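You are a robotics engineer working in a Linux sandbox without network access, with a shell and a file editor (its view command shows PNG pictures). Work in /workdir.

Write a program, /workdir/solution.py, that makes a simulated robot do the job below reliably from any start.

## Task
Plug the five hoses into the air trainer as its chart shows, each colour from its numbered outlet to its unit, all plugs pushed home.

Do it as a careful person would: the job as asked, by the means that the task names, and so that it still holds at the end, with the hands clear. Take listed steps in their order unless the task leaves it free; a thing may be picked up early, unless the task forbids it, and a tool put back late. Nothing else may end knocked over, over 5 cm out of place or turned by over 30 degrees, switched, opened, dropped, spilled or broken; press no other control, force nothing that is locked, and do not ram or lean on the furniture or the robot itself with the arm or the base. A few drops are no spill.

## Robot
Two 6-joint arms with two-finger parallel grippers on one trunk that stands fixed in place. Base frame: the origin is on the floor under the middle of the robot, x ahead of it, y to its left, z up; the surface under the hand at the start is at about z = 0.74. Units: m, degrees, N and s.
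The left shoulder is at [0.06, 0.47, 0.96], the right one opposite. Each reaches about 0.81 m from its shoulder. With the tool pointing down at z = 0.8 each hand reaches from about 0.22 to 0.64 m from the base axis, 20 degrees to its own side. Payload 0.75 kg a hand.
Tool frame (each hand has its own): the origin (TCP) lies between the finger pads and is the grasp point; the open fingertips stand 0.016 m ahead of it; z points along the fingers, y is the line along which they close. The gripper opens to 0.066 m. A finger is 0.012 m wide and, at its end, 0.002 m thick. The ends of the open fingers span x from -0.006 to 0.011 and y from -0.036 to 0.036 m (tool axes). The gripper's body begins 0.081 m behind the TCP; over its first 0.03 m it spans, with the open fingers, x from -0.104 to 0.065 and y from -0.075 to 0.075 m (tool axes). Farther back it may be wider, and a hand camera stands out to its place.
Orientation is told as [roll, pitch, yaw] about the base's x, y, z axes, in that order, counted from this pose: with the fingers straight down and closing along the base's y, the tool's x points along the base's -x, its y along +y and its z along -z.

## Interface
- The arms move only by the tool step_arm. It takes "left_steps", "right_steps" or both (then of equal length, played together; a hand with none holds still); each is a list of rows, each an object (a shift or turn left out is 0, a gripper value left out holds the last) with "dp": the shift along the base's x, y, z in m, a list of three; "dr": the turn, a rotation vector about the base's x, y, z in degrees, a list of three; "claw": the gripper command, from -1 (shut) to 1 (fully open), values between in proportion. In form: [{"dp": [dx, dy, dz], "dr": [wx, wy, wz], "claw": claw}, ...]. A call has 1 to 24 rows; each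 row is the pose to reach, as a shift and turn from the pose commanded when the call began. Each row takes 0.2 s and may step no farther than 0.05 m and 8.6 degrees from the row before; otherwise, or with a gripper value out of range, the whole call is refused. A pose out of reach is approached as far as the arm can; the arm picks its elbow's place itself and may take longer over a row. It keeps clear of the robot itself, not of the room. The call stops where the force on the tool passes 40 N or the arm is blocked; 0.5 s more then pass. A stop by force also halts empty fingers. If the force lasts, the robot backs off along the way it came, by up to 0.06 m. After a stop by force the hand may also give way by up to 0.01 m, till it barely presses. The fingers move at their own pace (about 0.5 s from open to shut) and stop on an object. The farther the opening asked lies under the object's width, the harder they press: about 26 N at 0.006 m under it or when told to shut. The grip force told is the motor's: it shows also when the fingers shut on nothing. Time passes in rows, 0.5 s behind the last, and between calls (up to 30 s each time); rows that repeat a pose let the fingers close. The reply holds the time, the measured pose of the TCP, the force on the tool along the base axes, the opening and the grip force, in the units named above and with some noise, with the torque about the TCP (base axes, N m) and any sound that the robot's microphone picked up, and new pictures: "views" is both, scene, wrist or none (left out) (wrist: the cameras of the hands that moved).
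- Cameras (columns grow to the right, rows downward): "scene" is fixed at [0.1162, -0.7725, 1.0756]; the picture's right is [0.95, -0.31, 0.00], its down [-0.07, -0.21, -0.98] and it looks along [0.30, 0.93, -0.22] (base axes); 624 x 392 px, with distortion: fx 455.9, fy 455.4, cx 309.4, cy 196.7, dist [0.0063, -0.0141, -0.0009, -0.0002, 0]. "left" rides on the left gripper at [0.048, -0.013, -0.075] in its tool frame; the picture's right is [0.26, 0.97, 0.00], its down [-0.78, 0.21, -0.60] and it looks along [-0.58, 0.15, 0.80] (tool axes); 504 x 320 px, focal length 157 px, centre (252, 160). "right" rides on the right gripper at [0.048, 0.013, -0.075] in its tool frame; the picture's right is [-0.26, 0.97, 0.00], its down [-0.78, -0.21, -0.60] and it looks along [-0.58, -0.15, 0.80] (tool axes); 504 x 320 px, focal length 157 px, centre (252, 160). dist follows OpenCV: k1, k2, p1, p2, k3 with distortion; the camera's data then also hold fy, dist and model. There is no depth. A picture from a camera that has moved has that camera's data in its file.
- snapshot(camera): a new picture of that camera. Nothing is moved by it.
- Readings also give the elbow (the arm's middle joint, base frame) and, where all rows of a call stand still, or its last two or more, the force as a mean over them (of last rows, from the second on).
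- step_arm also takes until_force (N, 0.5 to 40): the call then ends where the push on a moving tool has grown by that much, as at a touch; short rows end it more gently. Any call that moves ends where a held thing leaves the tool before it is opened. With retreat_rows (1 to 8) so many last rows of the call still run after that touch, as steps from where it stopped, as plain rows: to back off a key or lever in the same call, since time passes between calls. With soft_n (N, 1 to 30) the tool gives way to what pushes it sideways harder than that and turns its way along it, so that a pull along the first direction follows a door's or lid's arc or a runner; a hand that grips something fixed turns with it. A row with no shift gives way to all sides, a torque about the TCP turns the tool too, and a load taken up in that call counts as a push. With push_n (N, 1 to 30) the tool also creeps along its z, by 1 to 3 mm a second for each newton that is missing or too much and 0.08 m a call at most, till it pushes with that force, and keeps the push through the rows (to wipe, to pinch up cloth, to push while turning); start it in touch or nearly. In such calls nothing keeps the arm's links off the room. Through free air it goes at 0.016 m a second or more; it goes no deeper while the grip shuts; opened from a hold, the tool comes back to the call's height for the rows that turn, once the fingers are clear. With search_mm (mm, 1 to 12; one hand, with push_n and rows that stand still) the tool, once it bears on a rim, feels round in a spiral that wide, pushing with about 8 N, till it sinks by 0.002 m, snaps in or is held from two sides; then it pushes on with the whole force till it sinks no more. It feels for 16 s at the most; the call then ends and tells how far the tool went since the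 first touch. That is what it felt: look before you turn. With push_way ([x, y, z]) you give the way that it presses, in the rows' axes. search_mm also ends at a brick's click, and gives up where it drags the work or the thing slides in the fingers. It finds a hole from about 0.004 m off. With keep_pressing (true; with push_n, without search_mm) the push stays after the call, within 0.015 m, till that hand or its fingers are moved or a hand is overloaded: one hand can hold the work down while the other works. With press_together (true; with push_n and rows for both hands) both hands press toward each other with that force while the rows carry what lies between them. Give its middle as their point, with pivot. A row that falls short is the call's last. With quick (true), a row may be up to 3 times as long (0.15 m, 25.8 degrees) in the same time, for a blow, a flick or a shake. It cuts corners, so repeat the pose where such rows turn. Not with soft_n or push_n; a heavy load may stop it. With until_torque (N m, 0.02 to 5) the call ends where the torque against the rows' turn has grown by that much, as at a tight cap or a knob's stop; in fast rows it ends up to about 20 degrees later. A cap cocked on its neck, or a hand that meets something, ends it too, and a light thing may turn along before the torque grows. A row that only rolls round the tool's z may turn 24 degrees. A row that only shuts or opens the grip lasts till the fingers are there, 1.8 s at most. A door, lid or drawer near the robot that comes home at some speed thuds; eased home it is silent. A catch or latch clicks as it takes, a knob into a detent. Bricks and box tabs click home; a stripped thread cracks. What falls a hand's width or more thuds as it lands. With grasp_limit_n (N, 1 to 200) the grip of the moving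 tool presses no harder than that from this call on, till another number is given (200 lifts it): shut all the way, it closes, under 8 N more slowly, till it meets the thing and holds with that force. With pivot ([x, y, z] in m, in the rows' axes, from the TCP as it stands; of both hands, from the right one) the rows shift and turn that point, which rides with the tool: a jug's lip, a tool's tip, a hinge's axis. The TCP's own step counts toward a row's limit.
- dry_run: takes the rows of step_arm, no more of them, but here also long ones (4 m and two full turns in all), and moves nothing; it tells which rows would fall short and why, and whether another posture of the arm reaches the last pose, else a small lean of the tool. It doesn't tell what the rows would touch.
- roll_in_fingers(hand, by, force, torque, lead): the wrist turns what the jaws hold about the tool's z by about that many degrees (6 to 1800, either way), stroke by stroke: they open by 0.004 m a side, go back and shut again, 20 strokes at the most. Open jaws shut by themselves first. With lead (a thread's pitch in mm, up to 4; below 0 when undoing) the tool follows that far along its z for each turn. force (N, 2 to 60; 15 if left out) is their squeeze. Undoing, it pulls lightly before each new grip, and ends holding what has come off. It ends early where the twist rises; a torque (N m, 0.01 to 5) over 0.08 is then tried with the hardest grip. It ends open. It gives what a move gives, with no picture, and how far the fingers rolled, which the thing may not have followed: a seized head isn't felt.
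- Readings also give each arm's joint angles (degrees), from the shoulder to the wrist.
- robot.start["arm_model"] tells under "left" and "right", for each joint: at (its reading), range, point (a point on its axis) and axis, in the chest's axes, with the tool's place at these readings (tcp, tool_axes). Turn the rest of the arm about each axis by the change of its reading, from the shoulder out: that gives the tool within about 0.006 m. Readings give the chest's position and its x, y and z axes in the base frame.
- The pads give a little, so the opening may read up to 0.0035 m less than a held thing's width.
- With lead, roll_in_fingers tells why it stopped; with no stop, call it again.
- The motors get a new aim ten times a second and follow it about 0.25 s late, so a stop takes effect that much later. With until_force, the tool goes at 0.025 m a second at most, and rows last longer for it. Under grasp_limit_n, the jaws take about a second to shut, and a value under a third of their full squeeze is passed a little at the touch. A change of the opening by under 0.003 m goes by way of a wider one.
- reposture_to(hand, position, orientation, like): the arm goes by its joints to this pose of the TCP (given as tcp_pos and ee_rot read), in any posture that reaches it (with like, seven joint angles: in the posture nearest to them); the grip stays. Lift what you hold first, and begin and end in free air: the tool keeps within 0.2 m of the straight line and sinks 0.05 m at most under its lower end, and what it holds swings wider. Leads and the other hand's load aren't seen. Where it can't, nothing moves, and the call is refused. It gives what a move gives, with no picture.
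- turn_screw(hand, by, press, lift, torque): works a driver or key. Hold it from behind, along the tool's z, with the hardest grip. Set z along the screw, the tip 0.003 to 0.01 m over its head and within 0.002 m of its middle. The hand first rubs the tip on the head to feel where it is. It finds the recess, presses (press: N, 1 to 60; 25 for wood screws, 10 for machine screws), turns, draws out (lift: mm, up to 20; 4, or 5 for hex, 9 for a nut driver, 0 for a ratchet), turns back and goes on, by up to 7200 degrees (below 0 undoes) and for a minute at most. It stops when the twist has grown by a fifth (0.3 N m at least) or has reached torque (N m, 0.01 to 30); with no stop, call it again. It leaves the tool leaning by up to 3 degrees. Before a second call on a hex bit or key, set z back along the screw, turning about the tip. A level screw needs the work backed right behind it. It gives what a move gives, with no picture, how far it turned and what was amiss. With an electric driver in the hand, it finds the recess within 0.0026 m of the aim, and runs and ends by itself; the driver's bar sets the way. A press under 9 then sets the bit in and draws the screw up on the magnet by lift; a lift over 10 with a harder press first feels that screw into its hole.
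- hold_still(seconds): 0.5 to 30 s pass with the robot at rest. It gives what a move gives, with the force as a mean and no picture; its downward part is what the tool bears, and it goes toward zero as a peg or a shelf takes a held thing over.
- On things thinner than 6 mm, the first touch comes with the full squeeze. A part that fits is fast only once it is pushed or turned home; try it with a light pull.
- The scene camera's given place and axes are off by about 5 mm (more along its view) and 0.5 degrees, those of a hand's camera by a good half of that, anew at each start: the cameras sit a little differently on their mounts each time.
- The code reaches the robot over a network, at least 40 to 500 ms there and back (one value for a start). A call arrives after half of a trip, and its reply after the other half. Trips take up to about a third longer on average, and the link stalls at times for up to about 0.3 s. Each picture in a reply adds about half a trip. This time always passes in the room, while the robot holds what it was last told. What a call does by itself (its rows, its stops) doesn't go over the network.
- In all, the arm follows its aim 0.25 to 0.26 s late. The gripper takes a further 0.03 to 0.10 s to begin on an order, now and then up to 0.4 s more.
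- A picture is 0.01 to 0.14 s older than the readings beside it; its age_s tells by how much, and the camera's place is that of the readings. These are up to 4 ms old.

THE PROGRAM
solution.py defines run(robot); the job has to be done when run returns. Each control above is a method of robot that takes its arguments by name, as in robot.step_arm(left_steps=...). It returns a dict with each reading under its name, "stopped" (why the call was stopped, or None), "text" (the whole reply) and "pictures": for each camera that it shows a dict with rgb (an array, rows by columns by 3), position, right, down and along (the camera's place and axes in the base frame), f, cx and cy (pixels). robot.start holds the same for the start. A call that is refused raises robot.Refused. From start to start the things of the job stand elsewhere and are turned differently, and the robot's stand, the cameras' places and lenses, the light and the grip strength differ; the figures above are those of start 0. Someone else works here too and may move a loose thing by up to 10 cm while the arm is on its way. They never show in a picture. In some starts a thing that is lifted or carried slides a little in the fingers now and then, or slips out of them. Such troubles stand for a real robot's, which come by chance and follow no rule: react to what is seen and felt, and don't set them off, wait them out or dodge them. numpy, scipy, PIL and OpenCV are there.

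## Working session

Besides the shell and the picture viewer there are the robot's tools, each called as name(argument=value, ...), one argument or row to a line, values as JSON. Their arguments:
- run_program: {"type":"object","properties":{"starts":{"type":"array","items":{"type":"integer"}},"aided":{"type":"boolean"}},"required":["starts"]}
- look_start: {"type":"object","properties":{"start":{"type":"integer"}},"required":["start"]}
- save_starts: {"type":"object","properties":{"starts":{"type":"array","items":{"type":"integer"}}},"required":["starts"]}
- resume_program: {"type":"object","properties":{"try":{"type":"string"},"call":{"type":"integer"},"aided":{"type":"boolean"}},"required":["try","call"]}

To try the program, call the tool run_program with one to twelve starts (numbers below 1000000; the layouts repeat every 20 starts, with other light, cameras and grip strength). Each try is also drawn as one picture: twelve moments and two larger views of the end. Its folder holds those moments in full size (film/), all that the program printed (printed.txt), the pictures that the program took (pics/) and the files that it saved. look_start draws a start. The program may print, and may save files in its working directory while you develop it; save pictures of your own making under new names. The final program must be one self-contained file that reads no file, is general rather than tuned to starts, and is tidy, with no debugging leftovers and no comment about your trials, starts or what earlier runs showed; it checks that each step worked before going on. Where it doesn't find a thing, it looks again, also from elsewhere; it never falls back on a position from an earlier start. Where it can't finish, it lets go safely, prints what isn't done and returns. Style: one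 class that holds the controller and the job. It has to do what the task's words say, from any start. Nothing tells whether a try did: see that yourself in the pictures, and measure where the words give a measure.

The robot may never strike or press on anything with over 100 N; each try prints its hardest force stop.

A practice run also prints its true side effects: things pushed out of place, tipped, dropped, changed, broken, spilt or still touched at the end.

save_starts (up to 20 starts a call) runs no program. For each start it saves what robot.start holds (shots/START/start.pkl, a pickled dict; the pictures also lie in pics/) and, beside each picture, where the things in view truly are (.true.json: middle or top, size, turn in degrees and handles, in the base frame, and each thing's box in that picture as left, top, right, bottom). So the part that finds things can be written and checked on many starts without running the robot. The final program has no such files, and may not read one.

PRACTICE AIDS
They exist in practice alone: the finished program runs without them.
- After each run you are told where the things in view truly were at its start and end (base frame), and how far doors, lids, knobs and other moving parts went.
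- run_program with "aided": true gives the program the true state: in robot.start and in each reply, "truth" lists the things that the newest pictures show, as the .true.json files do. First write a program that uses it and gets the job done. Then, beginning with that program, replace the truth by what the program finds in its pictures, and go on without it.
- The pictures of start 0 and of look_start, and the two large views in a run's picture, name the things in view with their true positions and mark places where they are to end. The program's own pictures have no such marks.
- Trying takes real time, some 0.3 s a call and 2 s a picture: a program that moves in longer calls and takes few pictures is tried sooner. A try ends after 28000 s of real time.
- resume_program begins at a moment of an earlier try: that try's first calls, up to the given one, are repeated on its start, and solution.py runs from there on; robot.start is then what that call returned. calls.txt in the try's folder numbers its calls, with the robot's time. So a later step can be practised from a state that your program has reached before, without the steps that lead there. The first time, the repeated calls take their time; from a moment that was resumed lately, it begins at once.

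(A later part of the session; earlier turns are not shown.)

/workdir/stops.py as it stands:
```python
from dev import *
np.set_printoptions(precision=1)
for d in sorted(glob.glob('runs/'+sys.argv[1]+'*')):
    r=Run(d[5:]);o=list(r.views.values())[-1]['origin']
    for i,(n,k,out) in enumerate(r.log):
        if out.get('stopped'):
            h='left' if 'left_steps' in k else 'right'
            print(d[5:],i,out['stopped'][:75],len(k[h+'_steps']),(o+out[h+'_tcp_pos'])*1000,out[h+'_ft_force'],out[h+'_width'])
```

```bash
cd /workdir && cat src/40_see.py src/42_trace.py src/45_plugfit.py devwrap.py sm.sh
```

```text
    # ------------------------------------------------------------ finding plugs

    def classify(self, view):
        """Give a view, for each material, how much each pixel looks like it."""
        pixels = self.project(view, np.mgrid[-0.28:-0.02:0.01, -0.28:0.42:0.01, 0:1].reshape(3, -1).T)
        seen = self.sample(view.clear, pixels) > 0.99
        table = np.median(self.sample(view.image, pixels[seen]), 0) if seen.any() else view.image.mean((0, 1))
        logs = np.log((cv2.GaussianBlur(view.image, (0, 0), 0.6) + 3) / (table + 3))
        tones = np.dstack([logs[..., 0] - logs[..., 1], logs[..., 2] - logs[..., 1], logs.mean(2)])
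        view.shows = {name: (view.unhidden / (1 + (((tones - middle) / span) ** 2).sum(2) ** 3)).astype(np.float32)
                      for name, (middle, span) in self.MATERIALS.items()}
        grey = np.where(view.unhidden > 0, np.clip(200 + 60 * tones[..., 2], 0, 255), 200).astype(np.float32)
        view.shows["black"] *= np.clip((cv2.medianBlur(grey.astype(np.uint8), 45) - grey - 3) / 12, 0, 1)
        view.shows["hose"] = np.max([view.shows[colour] for colour in self.COLOURS], 0)

    def likeness(self, view, colour, centres, axes):
        """How much a view looks like a plug of this colour at each centre and axis (0 to 1)."""
        sights = self.unit(view.camera[:3, 3] - centres)
        across = self.unit(np.cross(sights, axes))
        slant = (sights * axes).sum(1)
        slant = np.clip(slant / np.sqrt(1.01 - slant ** 2), -1.2, 1.2)[:, None, None]

        def share(image, spots, shift=0.0):
            along, aside = np.array(spots).T[..., None] / 1000
            points = centres[:, None] + (along + shift) * axes[:, None] + aside * across[:, None]
            return self.sample(image, self.project(view, points)).mean(1)

        own, brass, steel = (view.shows[name] for name in (colour, "brass", "steel"))
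        rear, front = -0.003 * np.maximum(slant, 0), -0.003 * np.minimum(slant, 0)
        body = share(own, [(x, y) for x in (-9, -3, 3, 9) for y in (-5, 0, 5)])
        ferrule = share(np.maximum(brass, 0.5 * steel), [(x, y) for x in (-16, -19) for y in (-2, 0, 2)], rear)
        pin = share(steel, [(17, 0), (20, 0), (22, 0)], front)
        around = (share(own, [(x, y) for x in (-7, 0, 7) for y in (-11, 11)])
                  + share(own, [(17, y) for y in (-6, 0, 6)], 2 * front)
                  + share(own, [(-17, y) for y in (-6, 0, 6)], rear)) / 3
        return body * (0.3 + 0.45 * ferrule + 0.25 * pin) * (1 - 0.7 * around)

    @staticmethod
    def direction(heading, rise):
        return np.stack([np.cos(heading) * np.cos(rise), np.sin(heading) * np.cos(rise), np.sin(rise)], -1)

    @classmethod
    def plug_pose(cls, centre, axis):
        """A plug's pose with its y level."""
        side = cls.unit(np.cross([0, 0, 1], axis))
        return cls.frame(np.c_[axis, side, np.cross(axis, side)], centre)

    def carve(self, views, colours):
        """For each colour, how well all views agree that it fills each cell of the space over the table."""
        cells = (np.indices(self.CELLS).transpose(1, 2, 3, 0) * self.CELL + self.CORNER).astype(np.float32)
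        weights = np.full(self.CELLS, 0.1, np.float32)
        sums = {colour: weights * np.float32(np.log(0.3)) for colour in colours}
        for view in views:
            camera = view.camera.astype(np.float32)
            pixels = self.project(view, cells, camera).astype(np.float32)
            weight = self.sample(view.clear, pixels) * 0.1 / ((cells - camera[:3, 3]) ** 2).sum(-1)
            weights = weights + weight
            hiding = 0.35 * view.shows["hose"]
            for colour in colours:
                sums[colour] += weight * self.sample(np.log(0.04 + np.maximum(view.shows[colour], hiding)), pixels)
        return {colour: np.exp(total / weights) for colour, total in sums.items()}

    def agreement(self, views, colour, known, values):
        """How much the views look like one more plug at each row of x, y, z, heading and rise (0 to 1)."""
        centres, axes = values[:, :3], self.direction(values[:, 3], values[:, 4])
        total, weights, doubt = 0.0, 0.04, 0.0
        for view in views:
            eye = view.camera[:3, 3]
            pixels = self.project(view, centres + np.array([-0.018, -0.006, 0, 0.006, 0.018])[:, None, None] * axes)
            seen = self.sample(view.unhidden, pixels)
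            weight = seen.min(0) * 0.01 / ((centres - eye) ** 2).sum(1) ** 2
            for pose in known:
                weight *= np.linalg.norm(np.cross(pose[:3, 3] - eye, self.unit(centres - eye)), axis=1) > 0.01
            total, weights = total + weight * self.likeness(view, colour, centres, axes), weights + weight
            doubt = doubt + (seen - self.sample(view.shows["hose"], pixels))[1:4].mean(0) ** 2
        sunk = self.REST_Z + 0.01 * np.abs(axes[:, 2]) - centres[:, 2]
        in_trainer = centres[:, 0] + 0.024 * np.abs(axes[:, 0])
        return (total / weights / (1 + doubt) - np.interp(sunk, [-0.1, -0.008, 0, 0.01], [0.2, 0.09, 0, 0.3])
                - 50 * np.maximum(in_trainer, 0))

    def spot_plug(self, views, colour, space, known):
        """The likeliest plug of one colour besides the known ones: its pose and score."""
        thick = ndimage.uniform_filter(space, (5, 5, 3), mode="constant")
        peaks = np.argwhere(thick == ndimage.maximum_filter(thick, (1, 1, 7)))
        centres = peaks * self.CELL + self.CORNER
        worth = thick[tuple(peaks.T)] - 2 * centres[:, 2]
        for pose in known:
            worth[np.linalg.norm(centres - pose[:3, 3], axis=1) < 0.015] = 0
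        turns = np.mgrid[0:2 * np.pi:np.pi / 12, -0.5:0.6:0.5].reshape(2, -1).T
        guesses = np.c_[np.repeat(centres[np.argsort(-worth)[:300]], len(turns), 0), np.tile(turns, (300, 1))]

        def score(values):
            return self.agreement(views, colour, known, values)

        scores, found = score(guesses), []
        for _ in range(3):
            first = guesses[scores.argmax()]
            found.append(self.best_guess(score, first, np.diag([0.002, 0.002, 0.004, 0.12, 0.2]) ** 2, 500, 6))
            scores[np.linalg.norm(guesses[:, :3] - first[:3], axis=1) < 0.01] = -1
        scores = score(np.array(found))
        best = found[scores.argmax()]
        return self.plug_pose(best[:3], self.direction(*best[3:])), scores.max()

    def grow(self, space, paths, scores, goal, left):
        """Lengthen the candidate paths of a hose by one step, keeping the best that can still reach a goal."""
        bends = np.mgrid[-0.6:0.61:0.15, -0.5:0.51:0.25].reshape(2, -1).T
        ways = self.unit(paths[:, -1] - paths[:, -2])
        sides = self.unit(np.cross([0, 0, 1], ways))
        ways = self.unit(ways[:, None] + bends @ np.stack([sides, np.cross(ways, sides)], 1))
        points = paths[:, -1:] + self.HOSE_STEP * ways
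        x, y, z = points.transpose(2, 0, 1)
        found = ndimage.map_coordinates(space, ((points - self.CORNER) / self.CELL).T, order=1, cval=0.25).T
        astray = np.max([(0.002 - z) * (np.minimum(x, y) > self.TABLE_EDGE), z - 0.075, x + 0.01, y - 0.43,
                         0.3 * (np.linalg.norm(points - goal, axis=2) - left)], 0, initial=0)
        scores = scores[:, None] + found - bends ** 2 @ [0.7, 1.2] - 0.8 * np.abs(z) - 200 * astray
        order, points = np.argsort(-scores, None), points.reshape(-1, 3)
        cells = np.floor(points[order] / [0.004, 0.004, 0.008]) @ [1, 1e3, 1e6]
        keep = order[np.sort(np.unique(cells, return_index=True)[1])[:500]]
        paths = np.concatenate([paths[keep // len(bends)], points[keep, None]], 1)
        apart = np.linalg.norm((paths[:, :-3] - paths[:, -1:]) * [1, 1, 0.4], axis=2).min(1, initial=1)
        return paths, scores.ravel()[keep] - found.ravel()[keep] * np.interp(apart, [0.005, 0.009], [0.8, 0])

    def trace_hose(self, space, start, end=None):
        """Follow a hose from one plug, to the other if that is known: rows of x, y, z and support, and a score."""
        space = ndimage.gaussian_filter(space, 0.6)
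        space[-8:] = 0
        stub = self.TAIL - np.outer([-1, 0, 1, 2], [self.HOSE_STEP, 0, 0])
        ending = self.carry(start if end is None else end, stub[:0:-1])
        paths, scores, finished = self.carry(start, stub[None, :2]), np.zeros(1), []
        longest = self.HOSE_LENGTH + (0 if end is None else 0.04)
        for length in np.arange(self.HOSE_STEP, longest, self.HOSE_STEP):
            left = np.inf if end is None else max(longest - length - 0.025, 0.02)
            paths, scores = self.grow(space, paths, scores, ending[0], left)
            miss = 0 if end is None else np.maximum(np.linalg.norm(paths[:, -3:] - ending, axis=2) - 0.004, 0).sum(1)
            means = (scores - 100 * miss) * self.HOSE_STEP / length
            finished.append((means.max(), paths[means.argmax(), 1:]))
        score, path = max(finished[-1 if end is None else -11:], key=lambda item: item[0])
        return np.c_[path, ndimage.map_coordinates(space, ((path - self.CORNER) / self.CELL).T, order=1)], score

    def study(self, views, colours=COLOURS):
        """Work out from views where the loose plugs lie and how the hoses run."""
        self.views, self.plugs = views, [plug for plug in self.plugs if plug.colour not in colours]
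        for colour, space in self.carve(views, colours).items():
            self.hoses.pop(colour, None)
            ends = [Record(pose=self.socket_pose(socket), score=None)
                    for socket in self.chart[colour] if socket in self.plugged]
            while len(ends) < 2:
                pose, score = self.spot_plug(views, colour, space, [end.pose for end in ends])
                ends.append(Record(pose=pose, score=score))
            first, second = ends
            if first.score is not None and first.score < self.SEEN:
                continue
            hose, fit = self.trace_hose(space, first.pose, second.pose)
            if second.score is not None and second.score < 0.55:
                free, free_fit = self.trace_hose(space, first.pose)
                self.log("  doubt", colour, self.show(second.pose), "%.2f fit %.2f free %.2f" % (second.score, fit, free_fit), free[-1])
                if second.score - 2 * max(free_fit - fit, 0) < self.SEEN:
                    axis = self.unit((free[-1] - free[-4])[:3] * [1, 1, 0])
                    hose, second.score = free, 0.0
                    second.pose = self.plug_pose(free[-1, :3] - self.TAIL[0] * axis, axis)
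            self.hoses[colour] = hose
            self.plugs += [Record(colour=colour, pose=end.pose, score=end.score, hose=points, fit=fit, twin=twin.pose)
                           for end, twin, points in ((first, second, hose), (second, first, hose[::-1]))
                           if end.score is not None]
    # ------------------------------------------------------- a plug's exact pose

    def plug_outlines(self, view, camera, pose):
        """The rim points of each of a plug's cylinders in a picture."""
        angles = np.linspace(0, 2 * np.pi, 20, endpoint=False)
        return [self.project(view, self.carry(pose, np.vstack(
            [np.c_[np.full(20, x), radius * np.cos(angles), radius * np.sin(angles)] for x in ends])), camera)
            for *ends, radius in self.PLUG]

    def plug_layers(self, view, camera, pose, pixels):
        """The share of each pixel that shows each cylinder and, last, the background."""
        outlines = self.plug_outlines(view, camera, pose)
        eye = (camera[:3, 3] - pose[:3, 3]) @ pose[:3, 0]
        layers = np.ones((len(outlines) + 1, *pixels.shape[:-1]))
        for part in np.argsort(np.maximum(self.PLUG[:, 0] - eye, eye - self.PLUG[:, 1])):
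            layers[part] = layers[-1] * (0.5 - 0.5 * np.tanh(self.hull_distance(pixels, outlines[part]) / 0.8))
            layers[-1] -= layers[part]
        return layers

    def plug_evidence(self, view, camera, pose):
        """Normal equations that draw a plug's outlines onto the colour edges near them."""
        corners = np.vstack(self.plug_outlines(view, camera, pose))
        left, top = np.maximum(corners.min(0) - 6, 0).astype(int)
        right, bottom = np.minimum(corners.max(0) + 7, view.image.shape[1::-1]).astype(int)
        if right < left + 8 or bottom < top + 8 or (right - left) * (bottom - top) > 30000:
            return np.zeros((6, 6)), np.zeros(6)
        pixels = np.stack(np.meshgrid(np.arange(left, right), np.arange(top, bottom)), -1).astype(float)
        image = view.image[top:bottom, left:right]
        image = (image - 0.5 * image.mean(2, keepdims=True)) / (image.mean() + 10)
        layers, slope = self.slopes(lambda change: self.plug_layers(
            view, camera, pose @ self.nudged(np.eye(4), change), pixels), np.zeros(6), 1e-5)
        cores = [layer[..., None] ** 4 + 1e-12 for layer in layers]
        colours = np.array([cv2.GaussianBlur(image * core, (0, 0), 1.3)
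                            / cv2.GaussianBlur(core, (0, 0), 1.3)[..., None] for core in cores])
        miss = image - (colours * layers[..., None]).sum(0)
        slope = np.einsum("lyxc,lyxp->yxcp", colours, slope)
        trust = view.unhidden[top:bottom, left:right] * (layers[0] < 0.03) / (1 + (miss ** 2).sum(2) / 0.25 ** 2)
        weighted = (slope * trust[..., None, None]).reshape(-1, 6).T / 0.25 ** 2
        return weighted @ slope.reshape(-1, 6), weighted @ miss.ravel()

    def fit_plug(self, sights, expected, spread, rounds=10):
        """A plug's pose from (view, camera) pairs; the spread round the expected pose is in its own axes."""
        pose, precision = expected, np.diag(np.array(spread) ** -2.0)
        for _ in range(rounds):
            evidence = [self.plug_evidence(view, camera, pose) for view, camera in sights]
            information = sum(item[0] for item in evidence) + precision
            pull = sum(item[1] for item in evidence) + precision @ self.twist(np.eye(4), np.linalg.inv(pose) @ expected)
            change = np.linalg.solve(information, pull)
            pose = pose @ self.nudged(np.eye(4), 1.6 * change)
            if np.abs(change * [1, 1, 1, 0, 0.02, 0.02]).max() < 2e-5:
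                break
        return pose


# ---- development only
import pickle as _pickle, traceback as _tb, time as _time
class _Logged:
    def __init__(s, robot):
        s._r = robot; s.start = robot.start; s.Refused = robot.Refused; s.log = [('start', {}, robot.start)]; s.last = robot.start; s.notes = []; s.truth = []; s.t = 0; s.views = {}; s.troubles = 0; s.takes = []
    def __getattr__(s, name):
        def call(**k):
            o = getattr(s._r, name)(**k); s.log.append((name, k, o)); s.last = o; s.t = o.get('t', s.t)
            if o.get('pictures'): s.truth = o.get('truth', [])
            x = [l for l in o['text'].split('\n') if l.startswith('heard') and l != 'heard: snap']
            if x: print(len(s.log) - 1, x, file=_F)
            return o
        return call
_F = None
def _log(self, *a, view=None, pose=None, views=None, plugs=None):
    r = self.robot; print(len(r.log) - 1, *a, file=_F, flush=True)
    if a[0] in ('TROUBLE',): r.troubles += 1
    if a[0] == 'TAKE':
        r.takes.append(len(self.plugged))
        if r.takes[-6:].count(r.takes[-1]) == 6: raise KeyError('dev stop')
    if view is not None: r.notes.append((a[0], view.index, [pose]))
    for v in views or []: r.notes.append((a[0], v.index, [p.pose for p in plugs]))
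def _show(self, T):
    return '(%.1f %.1f %.1f h%.0f p%.0f)' % (*T[:3, 3] * 1000, np.degrees(np.arctan2(T[1, 0], T[0, 0])), np.degrees(np.arcsin(T[2, 0])))
def _origin(self):
    b = self.base[:3, 3]; return np.array([round(b[0] / .05) * .05, round((b[1] - .003) / .05) * .05 + .003, -.74])
def _truth(self, T):
    P = [t for t in self.robot.truth if 'plug' in t['name']]
    if not P: return ''
    t = min(P, key=lambda t: np.linalg.norm(_origin(self) + t['centre'] - T[:3, 3]))
    return 'true(%.1f %.1f %.1f h%.0f p%.0f)' % (*(_origin(self) + t['centre'] - .002 * T[:3, 0]) * 1000, t['yaw'] + 90, t['tilt'] - 90)
_photo = HosePlugger.photograph
def _photograph(self, arm):
    v = _photo(self, arm); v.index = len(self.robot.log) - 1; return v
_loc = HosePlugger.locate
def _locate(self, v):
    _loc(self, v)
    self.robot.views[v.index] = dict(hand=v.arm.name, focal=v.focal, centre=v.centre, opening=v.opening, camera=v.camera, tool=v.tool, mount=v.arm.mount, located=v.located, origin=_origin(self), plugged=dict(self.plugged))
    if not v.located: _log(self, 'not located')
    return v
HosePlugger.log = _log; HosePlugger.show = _show; HosePlugger.truth = _truth; HosePlugger.photograph = _photograph; HosePlugger.locate = _locate
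def run(robot):
    global _F
    np.set_printoptions(precision=2, suppress=True, linewidth=200)
    _F = open('dev.txt', 'w'); r = _Logged(robot); t0 = _time.time(); s = HosePlugger(r)
    try:
        s.run()
    except Exception:
        print(_tb.format_exc()); print(_tb.format_exc(), file=_F)
    finally:
        print('plugged', len(s.plugged), 'troubles', getattr(r, 'troubles', 0) if 'troubles' in vars(r) else 0, 'real %.0f cpu %.0f' % (_time.time() - t0, _time.process_time()))
        _F.close(); _pickle.dump((r.log, r.notes, r.views), open('log.pkl', 'wb'))
#!/bin/sh
# sm.sh RUN : one-line story per try
for d in /workdir/runs/$1*; do echo "$(basename $d): $(grep -E 'TAKE|TROUBLE|PUSH AGAIN|EMPTY|seek|Error|heard|not located| lay ' $d/dev.txt | sed -E 's/^([0-9]+) TAKE (\w+) ([0-9]) ([0-9]) .*/\2\3/; s/^([0-9]+) TAKE (\w+) ([0-9]) (\w+) .*/\1:\2\3-\4/; s/^[0-9]+ lay .*/lay/; s/(0\.0[0-9]{3})[0-9]+/\1/' | tr '\n' ';')"; done
```

run_program(
  starts=[0,1,3,4,8,10,11,15,16,17,18,19],
  aided=true,
)

```text
start 0: the program did not end by itself; ended at 828 s after 431 calls; force stops 0; side effects: yellow hose b is still touched; picture: runs/020_start0/film.png
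truly, at the start (base frame, m): green trainer hose middle [0.365, 0.045, 0.744]; green hose plug middle [0.411, 0.148, 0.747], turned -59.0 degrees; green hose plug middle [0.438, 0.102, 0.747], turned -59.0 degrees; yellow trainer hose middle [0.297, -0.129, 0.744]; yellow hose plug middle [0.373, -0.046, 0.747], turned -78.0 degrees; yellow hose plug middle [0.385, -0.098, 0.747], turned -78.0 degrees; red trainer hose middle [0.33, 0.221, 0.744]; red hose plug middle [0.398, 0.311, 0.747], turned -72.0 degrees; red hose plug middle [0.414, 0.26, 0.747], turned -72.0 degrees; blue trainer hose middle [0.347, -0.023, 0.746]; blue hose plug middle [0.444, 0.02, 0.747], turned -77.0 degrees; blue hose plug middle [0.456, -0.034, 0.747], turned -78.0 degrees; black trainer hose middle [0.343, -0.271, 0.744]; black hose plug middle [0.444, -0.22, 0.747], turned -98.0 degrees; black hose plug middle [0.436, -0.273, 0.747], turned -98.0 degrees; caddy end piece middle [0.435, 0.413, 0.83], turned -90.0 degrees
truly, at the end (base frame, m): green trainer hose middle [0.408, 0.131, 0.767]; green hose plug middle [0.49, 0.25, 0.788], turned -89.0 degrees; green hose plug middle [0.49, 0.02, 0.788], turned -92.0 degrees; yellow trainer hose middle [0.366, -0.218, 0.762]; yellow hose plug middle [0.355, -0.09, 0.748], turned -34.0 degrees; yellow hose plug middle [0.488, -0.205, 0.787], turned -91.0 degrees; red trainer hose middle [0.33, 0.221, 0.744]; red hose plug middle [0.398, 0.311, 0.748], turned -72.0 degrees; red hose plug middle [0.414, 0.26, 0.748], turned -72.0 degrees; blue trainer hose middle [0.396, 0.01, 0.778]; blue hose plug middle [0.49, 0.1, 0.788], turned -89.0 degrees; blue hose plug middle [0.49, -0.089, 0.788], turned -90.0 degrees; black trainer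 hose middle [0.396, -0.221, 0.769]; black hose plug middle [0.49, -0.125, 0.788], turned -90.0 degrees; black hose plug middle [0.49, -0.285, 0.788], turned -91.0 degrees; caddy end piece middle [0.435, 0.413, 0.83], turned -90.0 degrees

start 1: the program ran to its end; ended at 1294 s after 544 calls; force stops 0; side effects: none; picture: runs/020_start1/film.png
truly, at the start (base frame, m): green trainer hose middle [0.328, 0.163, 0.744]; green hose plug middle [0.392, 0.256, 0.747], turned -70.0 degrees; green hose plug middle [0.411, 0.205, 0.747], turned -69.0 degrees; yellow trainer hose middle [0.298, -0.073, 0.744]; yellow hose plug middle [0.363, 0.017, 0.747], turned -70.0 degrees; yellow hose plug middle [0.361, -0.011, 0.747], turned -54.0 degrees; red trainer hose middle [0.312, 0.417, 0.744]; red hose plug middle [0.425, 0.426, 0.747], turned -121.0 degrees; red hose plug middle [0.397, 0.379, 0.747], turned -121.0 degrees; blue trainer hose middle [0.282, 0.057, 0.746]; blue hose plug middle [0.373, 0.124, 0.748], turned -88.0 degrees; blue hose plug middle [0.374, 0.072, 0.747], turned -87.0 degrees; black trainer hose middle [0.417, -0.281, 0.738]; black hose plug middle [0.409, -0.17, 0.748], turned -26.0 degrees; black hose plug middle [0.376, -0.211, 0.749], turned 13.0 degrees
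truly, at the end (base frame, m): green trainer hose middle [0.405, 0.228, 0.773]; green hose plug middle [0.49, 0.35, 0.788], turned -89.0 degrees; green hose plug middle [0.49, 0.12, 0.788], turned -93.0 degrees; yellow trainer hose middle [0.37, 0.039, 0.769]; yellow hose plug middle [0.49, 0.083, 0.788], turned -91.0 degrees; yellow hose plug middle [0.255, 0.038, 0.752], turned 125.0 degrees; red trainer hose middle [0.312, 0.417, 0.744]; red hose plug middle [0.425, 0.426, 0.747], turned -121.0 degrees; red hose plug middle [0.397, 0.379, 0.747], turned -121.0 degrees; blue trainer hose middle [0.406, 0.079, 0.774]; blue hose plug middle [0.489, 0.199, 0.788], turned -88.0 degrees; blue hose plug middle [0.489, 0.011, 0.788], turned -91.0 degrees; black trainer hose middle [0.417, -0.281, 0.738]; black hose plug middle [0.409, -0.17, 0.748], turned -26.0 degrees; black hose plug middle [0.376, -0.211, 0.749], turned 13.0 degrees; caddy end piece middle [0.435, 0.513, 0.83], turned -90.0 degrees
Traceback (most recent call last):
  File "solution.py", line 1581, in run
    s.run()
    ~~~~~^^
  File "solution.py", line 1525, in run
    self.work()
    ~~~~~~~~~^^
  File "solution.py", line 1517, in work
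    self.handle(grip)
    ~~~~~~~~~~~^^^^^^
  File "solution.py", line 1492, in handle
    self.log("TAKE", grip.plug.colour, grip.plug.socket, getattr(grip, "socket", "tug"), grip.arm.name)
    ~~~~~~~~^^^^^^^^^^^^^^^^^^^^^^^^^^^^^^^^^^^^^^^^^^^^^^^^^^^^^^^^^^^^^^^^^^^^^^^^^^^^^^^^^^^^^^^^^^^
  File "solution.py", line 1554, in _log
    if r.takes[-6:].count(r.takes[-1]) == 6: raise KeyError('dev stop')
                                             ^^^^^^^^^^^^^^^^^^^^^^^^^^
KeyError: 'dev stop'

plugged 5 troubles 1 real 2025 cpu 149

start 3: the program did not end by itself; ended at 617 s after 341 calls; force stops 0; side effects: none; picture: runs/020_start3/film.png
truly, at the start (base frame, m): green trainer hose middle [0.361, 0.018, 0.749]; green hose plug middle [0.428, 0.105, 0.747], turned -59.0 degrees; green hose plug middle [0.456, 0.059, 0.747], turned -59.0 degrees; yellow trainer hose middle [0.342, -0.205, 0.744]; yellow hose plug middle [0.424, -0.126, 0.747], turned -81.0 degrees; yellow hose plug middle [0.432, -0.179, 0.747], turned -81.0 degrees; red trainer hose middle [0.311, 0.164, 0.744]; red hose plug middle [0.41, 0.219, 0.747], turned -96.0 degrees; red hose plug middle [0.404, 0.165, 0.747], turned -96.0 degrees; blue trainer hose middle [0.317, -0.03, 0.744]; blue hose plug middle [0.427, -0.008, 0.747], turned -114.0 degrees; blue hose plug middle [0.406, -0.057, 0.747], turned -114.0 degrees; black trainer hose middle [0.363, -0.362, 0.744]; black hose plug middle [0.432, -0.272, 0.747], turned -73.0 degrees; black hose plug middle [0.448, -0.324, 0.747], turned -73.0 degrees; caddy end piece middle [0.485, 0.363, 0.83], turned -90.0 degrees
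truly, at the end (base frame, m): green trainer hose middle [0.41, -0.025, 0.765]; green hose plug middle [0.429, 0.1, 0.748], turned -33.0 degrees; green hose plug middle [0.54, -0.031, 0.788], turned -91.0 degrees; yellow trainer hose middle [0.447, -0.173, 0.778]; yellow hose plug middle [0.54, -0.067, 0.788], turned -89.0 degrees; yellow hose plug middle [0.54, -0.254, 0.788], turned -92.0 degrees; red trainer hose middle [0.311, 0.164, 0.744]; red hose plug middle [0.41, 0.219, 0.747], turned -96.0 degrees; red hose plug middle [0.404, 0.165, 0.747], turned -96.0 degrees; blue trainer hose middle [0.447, -0.057, 0.777]; blue hose plug middle [0.54, 0.05, 0.788], turned -88.0 degrees; blue hose plug middle [0.54, -0.138, 0.788], turned -92.0 degrees; black trainer hose middle [0.361, -0.367, 0.744]; black hose plug middle [0.418, -0.269, 0.747], turned -65.0 degrees; black hose plug middle [0.445, -0.325, 0.748], turned -70.0 degrees; caddy end piece middle [0.485, 0.363, 0.83], turned -90.0 degrees

start 4: the program ran to its end; ended at 2078 s after 962 calls; force stops 1, the hardest at 42 N; side effects: none; picture: runs/020_start4/film.png
truly, at the start (base frame, m): green trainer hose middle [0.338, 0.165, 0.744]; green hose plug middle [0.44, 0.211, 0.747], turned -102.0 degrees; green hose plug middle [0.43, 0.158, 0.747], turned -101.0 degrees; yellow trainer hose middle [0.307, -0.047, 0.747]; yellow hose plug middle [0.421, -0.034, 0.747], turned -118.0 degrees; yellow hose plug middle [0.393, -0.082, 0.747], turned -119.0 degrees; red trainer hose middle [0.253, 0.198, 0.744]; red hose plug middle [0.325, 0.289, 0.747], turned -72.0 degrees; red hose plug middle [0.342, 0.228, 0.747], turned -77.0 degrees; blue trainer hose middle [0.313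, 0.006, 0.746]; blue hose plug middle [0.407, 0.068, 0.748], turned -91.0 degrees; blue hose plug middle [0.403, 0.024, 0.748], turned -87.0 degrees; black trainer hose middle [0.311, -0.202, 0.744]; black hose plug middle [0.421, -0.175, 0.747], turned -112.0 degrees; black hose plug middle [0.401, -0.225, 0.747], turned -112.0 degrees; caddy end piece middle [0.435, 0.463, 0.83], turned -90.0 degrees
truly, at the end (base frame, m): green trainer hose middle [0.411, 0.165, 0.778]; green hose plug middle [0.49, 0.299, 0.788], turned -88.0 degrees; green hose plug middle [0.49, 0.069, 0.787], turned -90.0 degrees; yellow trainer hose middle [0.397, -0.071, 0.774]; yellow hose plug middle [0.49, 0.033, 0.788], turned -90.0 degrees; yellow hose plug middle [0.49, -0.154, 0.788], turned -93.0 degrees; red trainer hose middle [0.408, 0.116, 0.779]; red hose plug middle [0.49, 0.225, 0.788], turned -90.0 degrees; red hose plug middle [0.49, -0.002, 0.788], turned -93.0 degrees; blue trainer hose middle [0.396, 0.064, 0.784]; blue hose plug middle [0.49, -0.039, 0.788], turned 89.0 degrees; blue hose plug middle [0.49, 0.149, 0.788], turned 92.0 degrees; black trainer hose middle [0.396, -0.17, 0.768]; black hose plug middle [0.49, -0.075, 0.788], turned -89.0 degrees; black hose plug middle [0.49, -0.235, 0.788], turned -91.0 degrees; caddy end piece middle [0.435, 0.463, 0.83], turned -90.0 degrees
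All ten plugs are home.
plugged 10 troubles 4 real 2908 cpu 214

start 8: the program ran to its end; ended at 1208 s after 601 calls; force stops 0; side effects: none; picture: runs/020_start8/film.png
truly, at the start (base frame, m): green trainer hose middle [0.279, 0.256, 0.744]; green hose plug middle [0.392, 0.261, 0.747], turned -123.0 degrees; green hose plug middle [0.363, 0.215, 0.747], turned -123.0 degrees; yellow trainer hose middle [0.351, -0.033, 0.747]; yellow hose plug middle [0.432, 0.043, 0.747], turned -67.0 degrees; yellow hose plug middle [0.453, -0.006, 0.747], turned -67.0 degrees; red trainer hose middle [0.363, 0.288, 0.751]; red hose plug middle [0.435, 0.374, 0.747], turned -74.0 degrees; red hose plug middle [0.45, 0.322, 0.747], turned -74.0 degrees; blue trainer hose middle [0.283, 0.024, 0.744]; blue hose plug middle [0.345, 0.119, 0.747], turned -68.0 degrees; blue hose plug middle [0.365, 0.069, 0.747], turned -68.0 degrees; black trainer hose middle [0.319, -0.144, 0.744]; black hose plug middle [0.394, -0.06, 0.747], turned -77.0 degrees; black hose plug middle [0.406, -0.113, 0.747], turned -77.0 degrees
truly, at the end (base frame, m): green trainer hose middle [0.404, 0.227, 0.779]; green hose plug middle [0.49, 0.35, 0.788], turned -89.0 degrees; green hose plug middle [0.49, 0.12, 0.788], turned -92.0 degrees; yellow trainer hose middle [0.393, -0.014, 0.775]; yellow hose plug middle [0.49, 0.083, 0.788], turned -89.0 degrees; yellow hose plug middle [0.49, -0.105, 0.788], turned -91.0 degrees; red trainer hose middle [0.403, 0.154, 0.782]; red hose plug middle [0.49, 0.275, 0.788], turned -90.0 degrees; red hose plug middle [0.49, 0.047, 0.788], turned -91.0 degrees; blue trainer hose middle [0.398, 0.093, 0.776]; blue hose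 plug middle [0.49, 0.2, 0.788], turned -89.0 degrees; blue hose plug middle [0.49, 0.011, 0.788], turned -91.0 degrees; black trainer hose middle [0.395, -0.122, 0.771]; black hose plug middle [0.49, -0.026, 0.788], turned -88.0 degrees; black hose plug middle [0.49, -0.185, 0.788], turned -91.0 degrees; caddy end piece middle [0.435, 0.513, 0.83], turned -90.0 degrees
All ten plugs are home.
plugged 10 troubles 0 real 1977 cpu 144

start 10: the program ran to its end; ended at 1310 s after 652 calls; force stops 0; side effects: none; picture: runs/020_start10/film.png
truly, at the start (base frame, m): green trainer hose middle [0.366, 0.281, 0.744]; green hose plug middle [0.462, 0.343, 0.747], turned -90.0 degrees; green hose plug middle [0.457, 0.289, 0.747], turned -92.0 degrees; yellow trainer hose middle [0.272, -0.001, 0.746]; yellow hose plug middle [0.382, 0.02, 0.748], turned 136.0 degrees; yellow hose plug middle [0.351, 0.041, 0.747], turned 126.0 degrees; red trainer hose middle [0.261, 0.269, 0.744]; red hose plug middle [0.335, 0.352, 0.747], turned -75.0 degrees; red hose plug middle [0.323, 0.33, 0.747], turned -57.0 degrees; blue trainer hose middle [0.302, 0.067, 0.747]; blue hose plug middle [0.339, 0.174, 0.748], turned -52.0 degrees; blue hose plug middle [0.367, 0.132, 0.748], turned -52.0 degrees; black trainer hose middle [0.326, -0.088, 0.744]; black hose plug middle [0.432, -0.05, 0.747], turned -106.0 degrees; black hose plug middle [0.417, -0.102, 0.747], turned -106.0 degrees; caddy end piece middle [0.435, 0.563, 0.83], turned -90.0 degrees
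truly, at the end (base frame, m): green trainer hose middle [0.406, 0.274, 0.777]; green hose plug middle [0.49, 0.4, 0.788], turned -89.0 degrees; green hose plug middle [0.49, 0.17, 0.788], turned -91.0 degrees; yellow trainer hose middle [0.4, 0.053, 0.768]; yellow hose plug middle [0.49, -0.054, 0.788], turned 88.0 degrees; yellow hose plug middle [0.49, 0.133, 0.788], turned 92.0 degrees; red trainer hose middle [0.403, 0.203, 0.78]; red hose plug middle [0.49, 0.325, 0.788], turned -89.0 degrees; red hose plug middle [0.49, 0.098, 0.788], turned -92.0 degrees; blue trainer hose middle [0.4, 0.142, 0.769]; blue hose plug middle [0.49, 0.25, 0.788], turned -89.0 degrees; blue hose plug middle [0.49, 0.062, 0.788], turned -92.0 degrees; black trainer hose middle [0.395, -0.07, 0.775]; black hose plug middle [0.49, 0.025, 0.788], turned -89.0 degrees; black hose plug middle [0.49, -0.134, 0.788], turned -92.0 degrees; caddy end piece middle [0.435, 0.563, 0.83], turned -90.0 degrees
All ten plugs are home.
plugged 10 troubles 0 real 2097 cpu 150

start 11: the program ran to its end; ended at 1406 s after 599 calls; force stops 0; side effects: none; picture: runs/020_start11/film.png
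truly, at the start (base frame, m): green trainer hose middle [0.336, 0.104, 0.75]; green hose plug middle [0.446, 0.126, 0.748], turned 132.0 degrees; green hose plug middle [0.418, 0.092, 0.747], turned 96.0 degrees; yellow trainer hose middle [0.301, -0.102, 0.744]; yellow hose plug middle [0.405, -0.056, 0.747], turned -102.0 degrees; yellow hose plug middle [0.394, -0.109, 0.747], turned -102.0 degrees; red trainer hose middle [0.298, 0.219, 0.744]; red hose plug middle [0.385, 0.291, 0.747], turned -85.0 degrees; red hose plug middle [0.385, 0.244, 0.747], turned -80.0 degrees; blue trainer hose middle [0.258, 0.025, 0.744]; blue hose plug middle [0.364, 0.065, 0.747], turned -104.0 degrees; blue hose plug middle [0.351, 0.013, 0.747], turned -104.0 degrees; black trainer hose middle [0.376, -0.304, 0.744]; black hose plug middle [0.428, -0.204, 0.747], turned -63.0 degrees; black hose plug middle [0.453, -0.252, 0.747], turned -63.0 degrees; caddy end piece middle [0.435, 0.413, 0.83], turned -90.0 degrees
truly, at the end (base frame, m): green trainer hose middle [0.422, 0.133, 0.778]; green hose plug middle [0.49, 0.249, 0.788], turned 93.0 degrees; green hose plug middle [0.49, 0.02, 0.788], turned 88.0 degrees; yellow trainer hose middle [0.397, -0.124, 0.774]; yellow hose plug middle [0.49, -0.017, 0.788], turned -89.0 degrees; yellow hose plug middle [0.49, -0.204, 0.788], turned -92.0 degrees; red trainer hose middle [0.403, 0.053, 0.787]; red hose plug middle [0.49, 0.175, 0.788], turned -89.0 degrees; red hose plug middle [0.49, -0.052, 0.788], turned -92.0 degrees; blue trainer hose middle [0.397, -0.006, 0.781]; blue hose plug middle [0.49, 0.1, 0.788], turned -89.0 degrees; blue hose plug middle [0.49, -0.089, 0.788], turned -91.0 degrees; black trainer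 hose middle [0.395, -0.22, 0.772]; black hose plug middle [0.49, -0.125, 0.788], turned -89.0 degrees; black hose plug middle [0.49, -0.285, 0.788], turned -92.0 degrees; caddy end piece middle [0.435, 0.413, 0.83], turned -90.0 degrees
All ten plugs are home.
plugged 10 troubles 0 real 2082 cpu 137

start 15: the program ran to its end; ended at 1220 s after 633 calls; force stops 0; side effects: none; picture: runs/020_start15/film.png
truly, at the start (base frame, m): green trainer hose middle [0.283, 0.193, 0.744]; green hose plug middle [0.367, 0.267, 0.747], turned -84.0 degrees; green hose plug middle [0.373, 0.214, 0.747], turned -84.0 degrees; yellow trainer hose middle [0.263, 0.021, 0.744]; yellow hose plug middle [0.373, 0.048, 0.747], turned -112.0 degrees; yellow hose plug middle [0.353, -0.002, 0.747], turned -112.0 degrees; red trainer hose middle [0.298, 0.312, 0.744]; red hose plug middle [0.386, 0.383, 0.747], turned -87.0 degrees; red hose plug middle [0.389, 0.329, 0.747], turned -87.0 degrees; blue trainer hose middle [0.325, 0.1, 0.747]; blue hose plug middle [0.411, 0.168, 0.748], turned -71.0 degrees; blue hose plug middle [0.428, 0.117, 0.747], turned -71.0 degrees; black trainer hose middle [0.332, -0.238, 0.744]; black hose plug middle [0.386, -0.139, 0.747], turned -64.0 degrees; black hose plug middle [0.41, -0.187, 0.747], turned -64.0 degrees; caddy end piece middle [0.435, 0.513, 0.83], turned -90.0 degrees
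truly, at the end (base frame, m): green trainer hose middle [0.404, 0.227, 0.78]; green hose plug middle [0.49, 0.35, 0.788], turned -89.0 degrees; green hose plug middle [0.49, 0.12, 0.788], turned -92.0 degrees; yellow trainer hose middle [0.397, -0.024, 0.775]; yellow hose plug middle [0.49, 0.083, 0.788], turned -89.0 degrees; yellow hose plug middle [0.49, -0.104, 0.788], turned -92.0 degrees; red trainer hose middle [0.403, 0.153, 0.785]; red hose plug middle [0.49, 0.275, 0.788], turned -89.0 degrees; red hose plug middle [0.49, 0.048, 0.788], turned -93.0 degrees; blue trainer hose middle [0.394, 0.102, 0.776]; blue hose plug middle [0.49, 0.2, 0.788], turned -89.0 degrees; blue hose plug middle [0.49, 0.012, 0.788], turned -92.0 degrees; black trainer hose middle [0.396, -0.12, 0.77]; black hose plug middle [0.49, -0.025, 0.788], turned -89.0 degrees; black hose plug middle [0.49, -0.185, 0.788], turned -91.0 degrees; caddy end piece middle [0.435, 0.513, 0.83], turned -90.0 degrees
All ten plugs are home.
plugged 10 troubles 0 real 1951 cpu 138

start 16: the program ran to its end; ended at 1369 s after 637 calls; force stops 0; side effects: none; picture: runs/020_start16/film.png
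truly, at the start (base frame, m): green trainer hose middle [0.404, 0.161, 0.744]; green hose plug middle [0.502, 0.217, 0.747], turned -95.0 degrees; green hose plug middle [0.497, 0.163, 0.747], turned -95.0 degrees; yellow trainer hose middle [0.331, -0.047, 0.744]; yellow hose plug middle [0.438, -0.011, 0.747], turned -107.0 degrees; yellow hose plug middle [0.423, -0.063, 0.747], turned -107.0 degrees; red trainer hose middle [0.37, 0.247, 0.744]; red hose plug middle [0.412, 0.352, 0.747], turned -58.0 degrees; red hose plug middle [0.441, 0.306, 0.747], turned -57.0 degrees; blue trainer hose middle [0.36, 0.048, 0.744]; blue hose plug middle [0.45, 0.116, 0.747], turned -88.0 degrees; blue hose plug middle [0.452, 0.062, 0.747], turned -88.0 degrees; black trainer hose middle [0.371, -0.154, 0.744]; black hose plug middle [0.484, -0.155, 0.747], turned -125.0 degrees; black hose plug middle [0.452, -0.199, 0.747], turned -125.0 degrees
truly, at the end (base frame, m): green trainer hose middle [0.455, 0.177, 0.776]; green hose plug middle [0.54, 0.299, 0.788], turned -88.0 degrees; green hose plug middle [0.54, 0.07, 0.788], turned -92.0 degrees; yellow trainer hose middle [0.447, -0.074, 0.774]; yellow hose plug middle [0.54, 0.032, 0.788], turned -88.0 degrees; yellow hose plug middle [0.54, -0.154, 0.788], turned -92.0 degrees; red trainer hose middle [0.453, 0.103, 0.786]; red hose plug middle [0.54, 0.225, 0.788], turned -89.0 degrees; red hose plug middle [0.54, -0.002, 0.788], turned -92.0 degrees; blue trainer hose middle [0.447, 0.043, 0.786]; blue hose plug middle [0.54, 0.15, 0.788], turned -89.0 degrees; blue hose plug middle [0.54, -0.038, 0.788], turned -92.0 degrees; black trainer hose middle [0.446, -0.17, 0.768]; black hose plug middle [0.54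, -0.075, 0.788], turned -89.0 degrees; black hose plug middle [0.54, -0.235, 0.788], turned -91.0 degrees; caddy end piece middle [0.485, 0.463, 0.83], turned -90.0 degrees
All ten plugs are home.
plugged 10 troubles 0 real 2073 cpu 144

start 17: the program ran to its end; ended at 1618 s after 750 calls; force stops 0; side effects: none; picture: runs/020_start17/film.png
truly, at the start (base frame, m): green trainer hose middle [0.344, 0.161, 0.746]; green hose plug middle [0.432, 0.232, 0.747], turned -86.0 degrees; green hose plug middle [0.434, 0.179, 0.748], turned -86.0 degrees; yellow trainer hose middle [0.37, -0.061, 0.744]; yellow hose plug middle [0.443, 0.026, 0.747], turned -75.0 degrees; yellow hose plug middle [0.456, -0.026, 0.747], turned -75.0 degrees; red trainer hose middle [0.302, 0.358, 0.744]; red hose plug middle [0.41, 0.391, 0.747], turned -109.0 degrees; red hose plug middle [0.393, 0.339, 0.747], turned -109.0 degrees; blue trainer hose middle [0.294, 0.065, 0.745]; blue hose plug middle [0.392, 0.111, 0.748], turned -102.0 degrees; blue hose plug middle [0.386, 0.077, 0.747], turned -90.0 degrees; black trainer hose middle [0.349, -0.179, 0.744]; black hose plug middle [0.437, -0.109, 0.747], turned -87.0 degrees; black hose plug middle [0.441, -0.163, 0.747], turned -87.0 degrees
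truly, at the end (base frame, m): green trainer hose middle [0.407, 0.227, 0.77]; green hose plug middle [0.49, 0.35, 0.788], turned -89.0 degrees; green hose plug middle [0.49, 0.12, 0.788], turned -92.0 degrees; yellow trainer hose middle [0.398, -0.024, 0.772]; yellow hose plug middle [0.49, 0.083, 0.788], turned -89.0 degrees; yellow hose plug middle [0.49, -0.104, 0.788], turned -92.0 degrees; red trainer hose middle [0.403, 0.153, 0.782]; red hose plug middle [0.49, 0.275, 0.788], turned -89.0 degrees; red hose plug middle [0.49, 0.048, 0.788], turned -92.0 degrees; blue trainer hose middle [0.397, 0.094, 0.78]; blue hose plug middle [0.49, 0.2, 0.788], turned -89.0 degrees; blue hose plug middle [0.49, 0.012, 0.788], turned -92.0 degrees; black trainer hose middle [0.395, -0.122, 0.775]; black hose plug middle [0.49, -0.026, 0.788], turned -88.0 degrees; black hose plug middle [0.49, -0.185, 0.788], turned -91.0 degrees; caddy end piece middle [0.435, 0.513, 0.83], turned -90.0 degrees
All ten plugs are home.
plugged 10 troubles 0 real 2393 cpu 177

start 18: the program ran to its end; ended at 1864 s after 878 calls; force stops 0; side effects: none; picture: runs/020_start18/film.png
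truly, at the start (base frame, m): green trainer hose middle [0.276, 0.105, 0.744]; green hose plug middle [0.352, 0.189, 0.747], turned -77.0 degrees; green hose plug middle [0.364, 0.136, 0.747], turned -77.0 degrees; yellow trainer hose middle [0.293, -0.07, 0.744]; yellow hose plug middle [0.393, -0.017, 0.747], turned -98.0 degrees; yellow hose plug middle [0.386, -0.071, 0.747], turned -98.0 degrees; red trainer hose middle [0.329, 0.222, 0.744]; red hose plug middle [0.425, 0.282, 0.747], turned -81.0 degrees; red hose plug middle [0.433, 0.228, 0.747], turned -81.0 degrees; blue trainer hose middle [0.334, 0.077, 0.744]; blue hose plug middle [0.434, 0.125, 0.747], turned -111.0 degrees; blue hose plug middle [0.414, 0.075, 0.747], turned -112.0 degrees; black trainer hose middle [0.328, -0.144, 0.744]; black hose plug middle [0.438, -0.117, 0.747], turned -112.0 degrees; black hose plug middle [0.418, -0.167, 0.747], turned -112.0 degrees; caddy end piece middle [0.435, 0.463, 0.83], turned -90.0 degrees
truly, at the end (base frame, m): green trainer hose middle [0.419, 0.16, 0.789]; green hose plug middle [0.49, 0.3, 0.788], turned -89.0 degrees; green hose plug middle [0.49, 0.069, 0.788], turned -90.0 degrees; yellow trainer hose middle [0.396, -0.073, 0.779]; yellow hose plug middle [0.49, 0.033, 0.788], turned -90.0 degrees; yellow hose plug middle [0.49, -0.154, 0.788], turned -92.0 degrees; red trainer hose middle [0.401, 0.107, 0.787]; red hose plug middle [0.49, 0.224, 0.788], turned -88.0 degrees; red hose plug middle [0.49, -0.002, 0.788], turned -92.0 degrees; blue trainer hose middle [0.401, 0.039, 0.774]; blue hose plug middle [0.49, 0.15, 0.788], turned -90.0 degrees; blue hose plug middle [0.49, -0.038, 0.788], turned -92.0 degrees; black trainer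 hose middle [0.395, -0.172, 0.773]; black hose plug middle [0.49, -0.075, 0.788], turned -89.0 degrees; black hose plug middle [0.49, -0.235, 0.788], turned -91.0 degrees; caddy end piece middle [0.435, 0.463, 0.83], turned -90.0 degrees
All ten plugs are home.
plugged 10 troubles 2 real 2762 cpu 171

start 19: the program ran to its end; ended at 1415 s after 604 calls; force stops 0; side effects: none; picture: runs/020_start19/film.png
truly, at the start (base frame, m): green trainer hose middle [0.386, 0.234, 0.746]; green hose plug middle [0.487, 0.194, 0.747], turned -147.0 degrees; green hose plug middle [0.463, 0.191, 0.747], turned -129.0 degrees; yellow trainer hose middle [0.34, -0.05, 0.744]; yellow hose plug middle [0.437, 0.013, 0.747], turned -91.0 degrees; yellow hose plug middle [0.431, -0.042, 0.747], turned -93.0 degrees; red trainer hose middle [0.3, 0.198, 0.744]; red hose plug middle [0.354, 0.302, 0.747], turned -62.0 degrees; red hose plug middle [0.387, 0.239, 0.747], turned -70.0 degrees; blue trainer hose middle [0.35, 0.037, 0.744]; blue hose plug middle [0.443, 0.101, 0.747], turned -90.0 degrees; blue hose plug middle [0.443, 0.047, 0.747], turned -92.0 degrees; black trainer hose middle [0.389, -0.265, 0.744]; black hose plug middle [0.442, -0.165, 0.747], turned -63.0 degrees; black hose plug middle [0.466, -0.214, 0.747], turned -63.0 degrees; caddy end piece middle [0.485, 0.463, 0.83], turned -90.0 degrees
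truly, at the end (base frame, m): green trainer hose middle [0.454, 0.177, 0.784]; green hose plug middle [0.54, 0.3, 0.788], turned -89.0 degrees; green hose plug middle [0.54, 0.07, 0.788], turned -92.0 degrees; yellow trainer hose middle [0.447, -0.073, 0.774]; yellow hose plug middle [0.54, 0.033, 0.788], turned -89.0 degrees; yellow hose plug middle [0.54, -0.154, 0.788], turned -91.0 degrees; red trainer hose middle [0.453, 0.103, 0.791]; red hose plug middle [0.54, 0.225, 0.788], turned -90.0 degrees; red hose plug middle [0.54, -0.002, 0.788], turned -92.0 degrees; blue trainer hose middle [0.447, 0.044, 0.783]; blue hose plug middle [0.54, 0.15, 0.788], turned -89.0 degrees; blue hose plug middle [0.54, -0.038, 0.788], turned -92.0 degrees; black trainer hose middle [0.447, -0.17, 0.767]; black hose plug middle [0.54, -0.075, 0.788], turned -89.0 degrees; black hose plug middle [0.54, -0.235, 0.788], turned -90.0 degrees; caddy end piece middle [0.485, 0.463, 0.83], turned -90.0 degrees
All ten plugs are home.
plugged 10 troubles 0 real 2084 cpu 132
```

```bash
cd /workdir && sh sm.sh 020 && python stops.py 020
```

```text
020_start0: black7;black9;lay;121 ['heard: thud'];black9;green0;green3;blue6;341 seek blue [-0.05  0.07  0.  ];blue2;405 seek yellow [-0.2   0.03  0.  ];yellow8;
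020_start1: green0;green3;blue2;blue6;lay;246 seat 6 blue EMPTY 0.01;blue6;yellow4;367:yellow8-tug;399:yellow8-tug;yellow8;469 seat 8 yellow EMPTY 0.04;485:yellow8-tug;yellow8;524 not located;524 TROUBLE the yellow plug isn't where it was seen;yellow8;    self.log("TAKE", grip.plug.colour, grip.plug.socket, getattr(grip, "socket", "tug"), grip.arm.name);    if r.takes[-6:].count(r.takes[-1]) == 6: raise KeyError('dev stop');KeyError: 'dev stop';
020_start10: blue2;blue6;yellow4;yellow8;lay;yellow8;black7;black9;green0;459:green3-tug;green3;red5;red1;
020_start11: black7;black9;green0;green3;yellow8;yellow4;blue6;blue2;463:red5-tug;red5;red1;
020_start15: black7;86 PUSH AGAIN 7 0.0130;black9;lay;black9;yellow8;yellow4;blue6;blue2;green3;green0;red5;red1;
020_start16: black7;black9;lay;black9;yellow8;yellow4;green3;green0;418 seek blue [-0.1   0.12  0.  ];blue6;blue2;red5;528 not located;red1;
020_start17: green0;104:green3-tug;green3;yellow4;yellow8;blue6;blue2;red5;red1;556 seek black [-0.07 -0.15  0.  ];black9;617 seek black [-0.08 -0.14  0.  ];617:black7-tug;655 seek black [-0.09 -0.12  0.  ];655:black7-tug;black7;
020_start18: black9;black7;blue6;blue2;yellow8;308 seek yellow [-0.13 -0.04  0.  ];yellow4;348 PUSH AGAIN 4 0.0078;356 TROUBLE something lies under the fingertips;361 PUSH AGAIN 4 0.0078;green3;green0;red5;518 TROUBLE the left hand was stopped: stopped in row 4 (left hand): the arm was blocked; the commanded pose is now the measured one;520 ['heard: pop'];548 seek red [-0.13 -0.02  0.  ];548:red1-tug;red5;635:red1-tug;red1;703 PUSH AGAIN 0 0.0107;726 PUSH AGAIN 2 0.0129;749 seat 3 green EMPTY 0.00;751 PUSH AGAIN 4 0.0126;776 PUSH AGAIN 6 0.0127;824 seek green [-0.08  0.16  0.  ];green3;
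020_start19: black7;black9;yellow8;yellow4;blue6;blue2;green3;green0;red5;red1;577 PUSH AGAIN 6 0.0130;
020_start3: yellow4;yellow8;black7;163 TROUBLE the right hand was stopped: stopped in row 1 (right hand): the held thing left the tool; the commanded pose is now the measured one;blue6;blue2;green3;green0;
020_start4: black7;black9;lay;black9;yellow8;yellow4;blue6;286 not located;316 PUSH AGAIN 6 0.0130;359 seek blue [-0.06 -0.02  0.  ];359:blue2-tug;371 TROUBLE the right hand was stopped: stopped in row 8 (right hand): the force on the tool changed by as much as was asked; the commanded pose now lies on the row's line, as far along as the tool got;399 seek blue [-0.07 -0.03  0.  ];399:blue2-tug;409 ['heard: pop'];blue2;432 TROUBLE the blue plug isn't where it was seen;green3;green0;red5;lay;red1;648 seek red [-0.06  0.1   0.  ];red5;blue2;701 TROUBLE the blue plug isn't where it was seen;720:blue2-tug;blue2;757 TROUBLE the blue plug isn't where it was seen;blue2;819 PUSH AGAIN 3 0.0128;839 PUSH AGAIN 4 0.0129;864 seat 6 blue EMPTY 0.01;blue6;924 PUSH AGAIN 0 0.0129;
020_start8: black9;black7;159 seek yellow [-0.05 -0.06  0.  ];yellow4;yellow8;blue6;blue2;362:red5-tug;green3;green0;red5;red1;Traceback (most recent call last):
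  File "/workdir/stops.py", line 4, in <module>
    r=Run(d[5:]);o=list(r.views.values())[-1]['origin']
  File "/workdir/dev.py", line 13, in __init__
    r.dir=glob.glob('/workdir/runs/'+name)[0];r.log,r.notes,r.views=pickle.load(open(r.dir+'/log.pkl','rb'))
                                                                                ~~~~^^^^^^^^^^^^^^^^^^^^^^^
FileNotFoundError: [Errno 2] No such file or directory: '/workdir/runs/020_start0/log.pkl'
```

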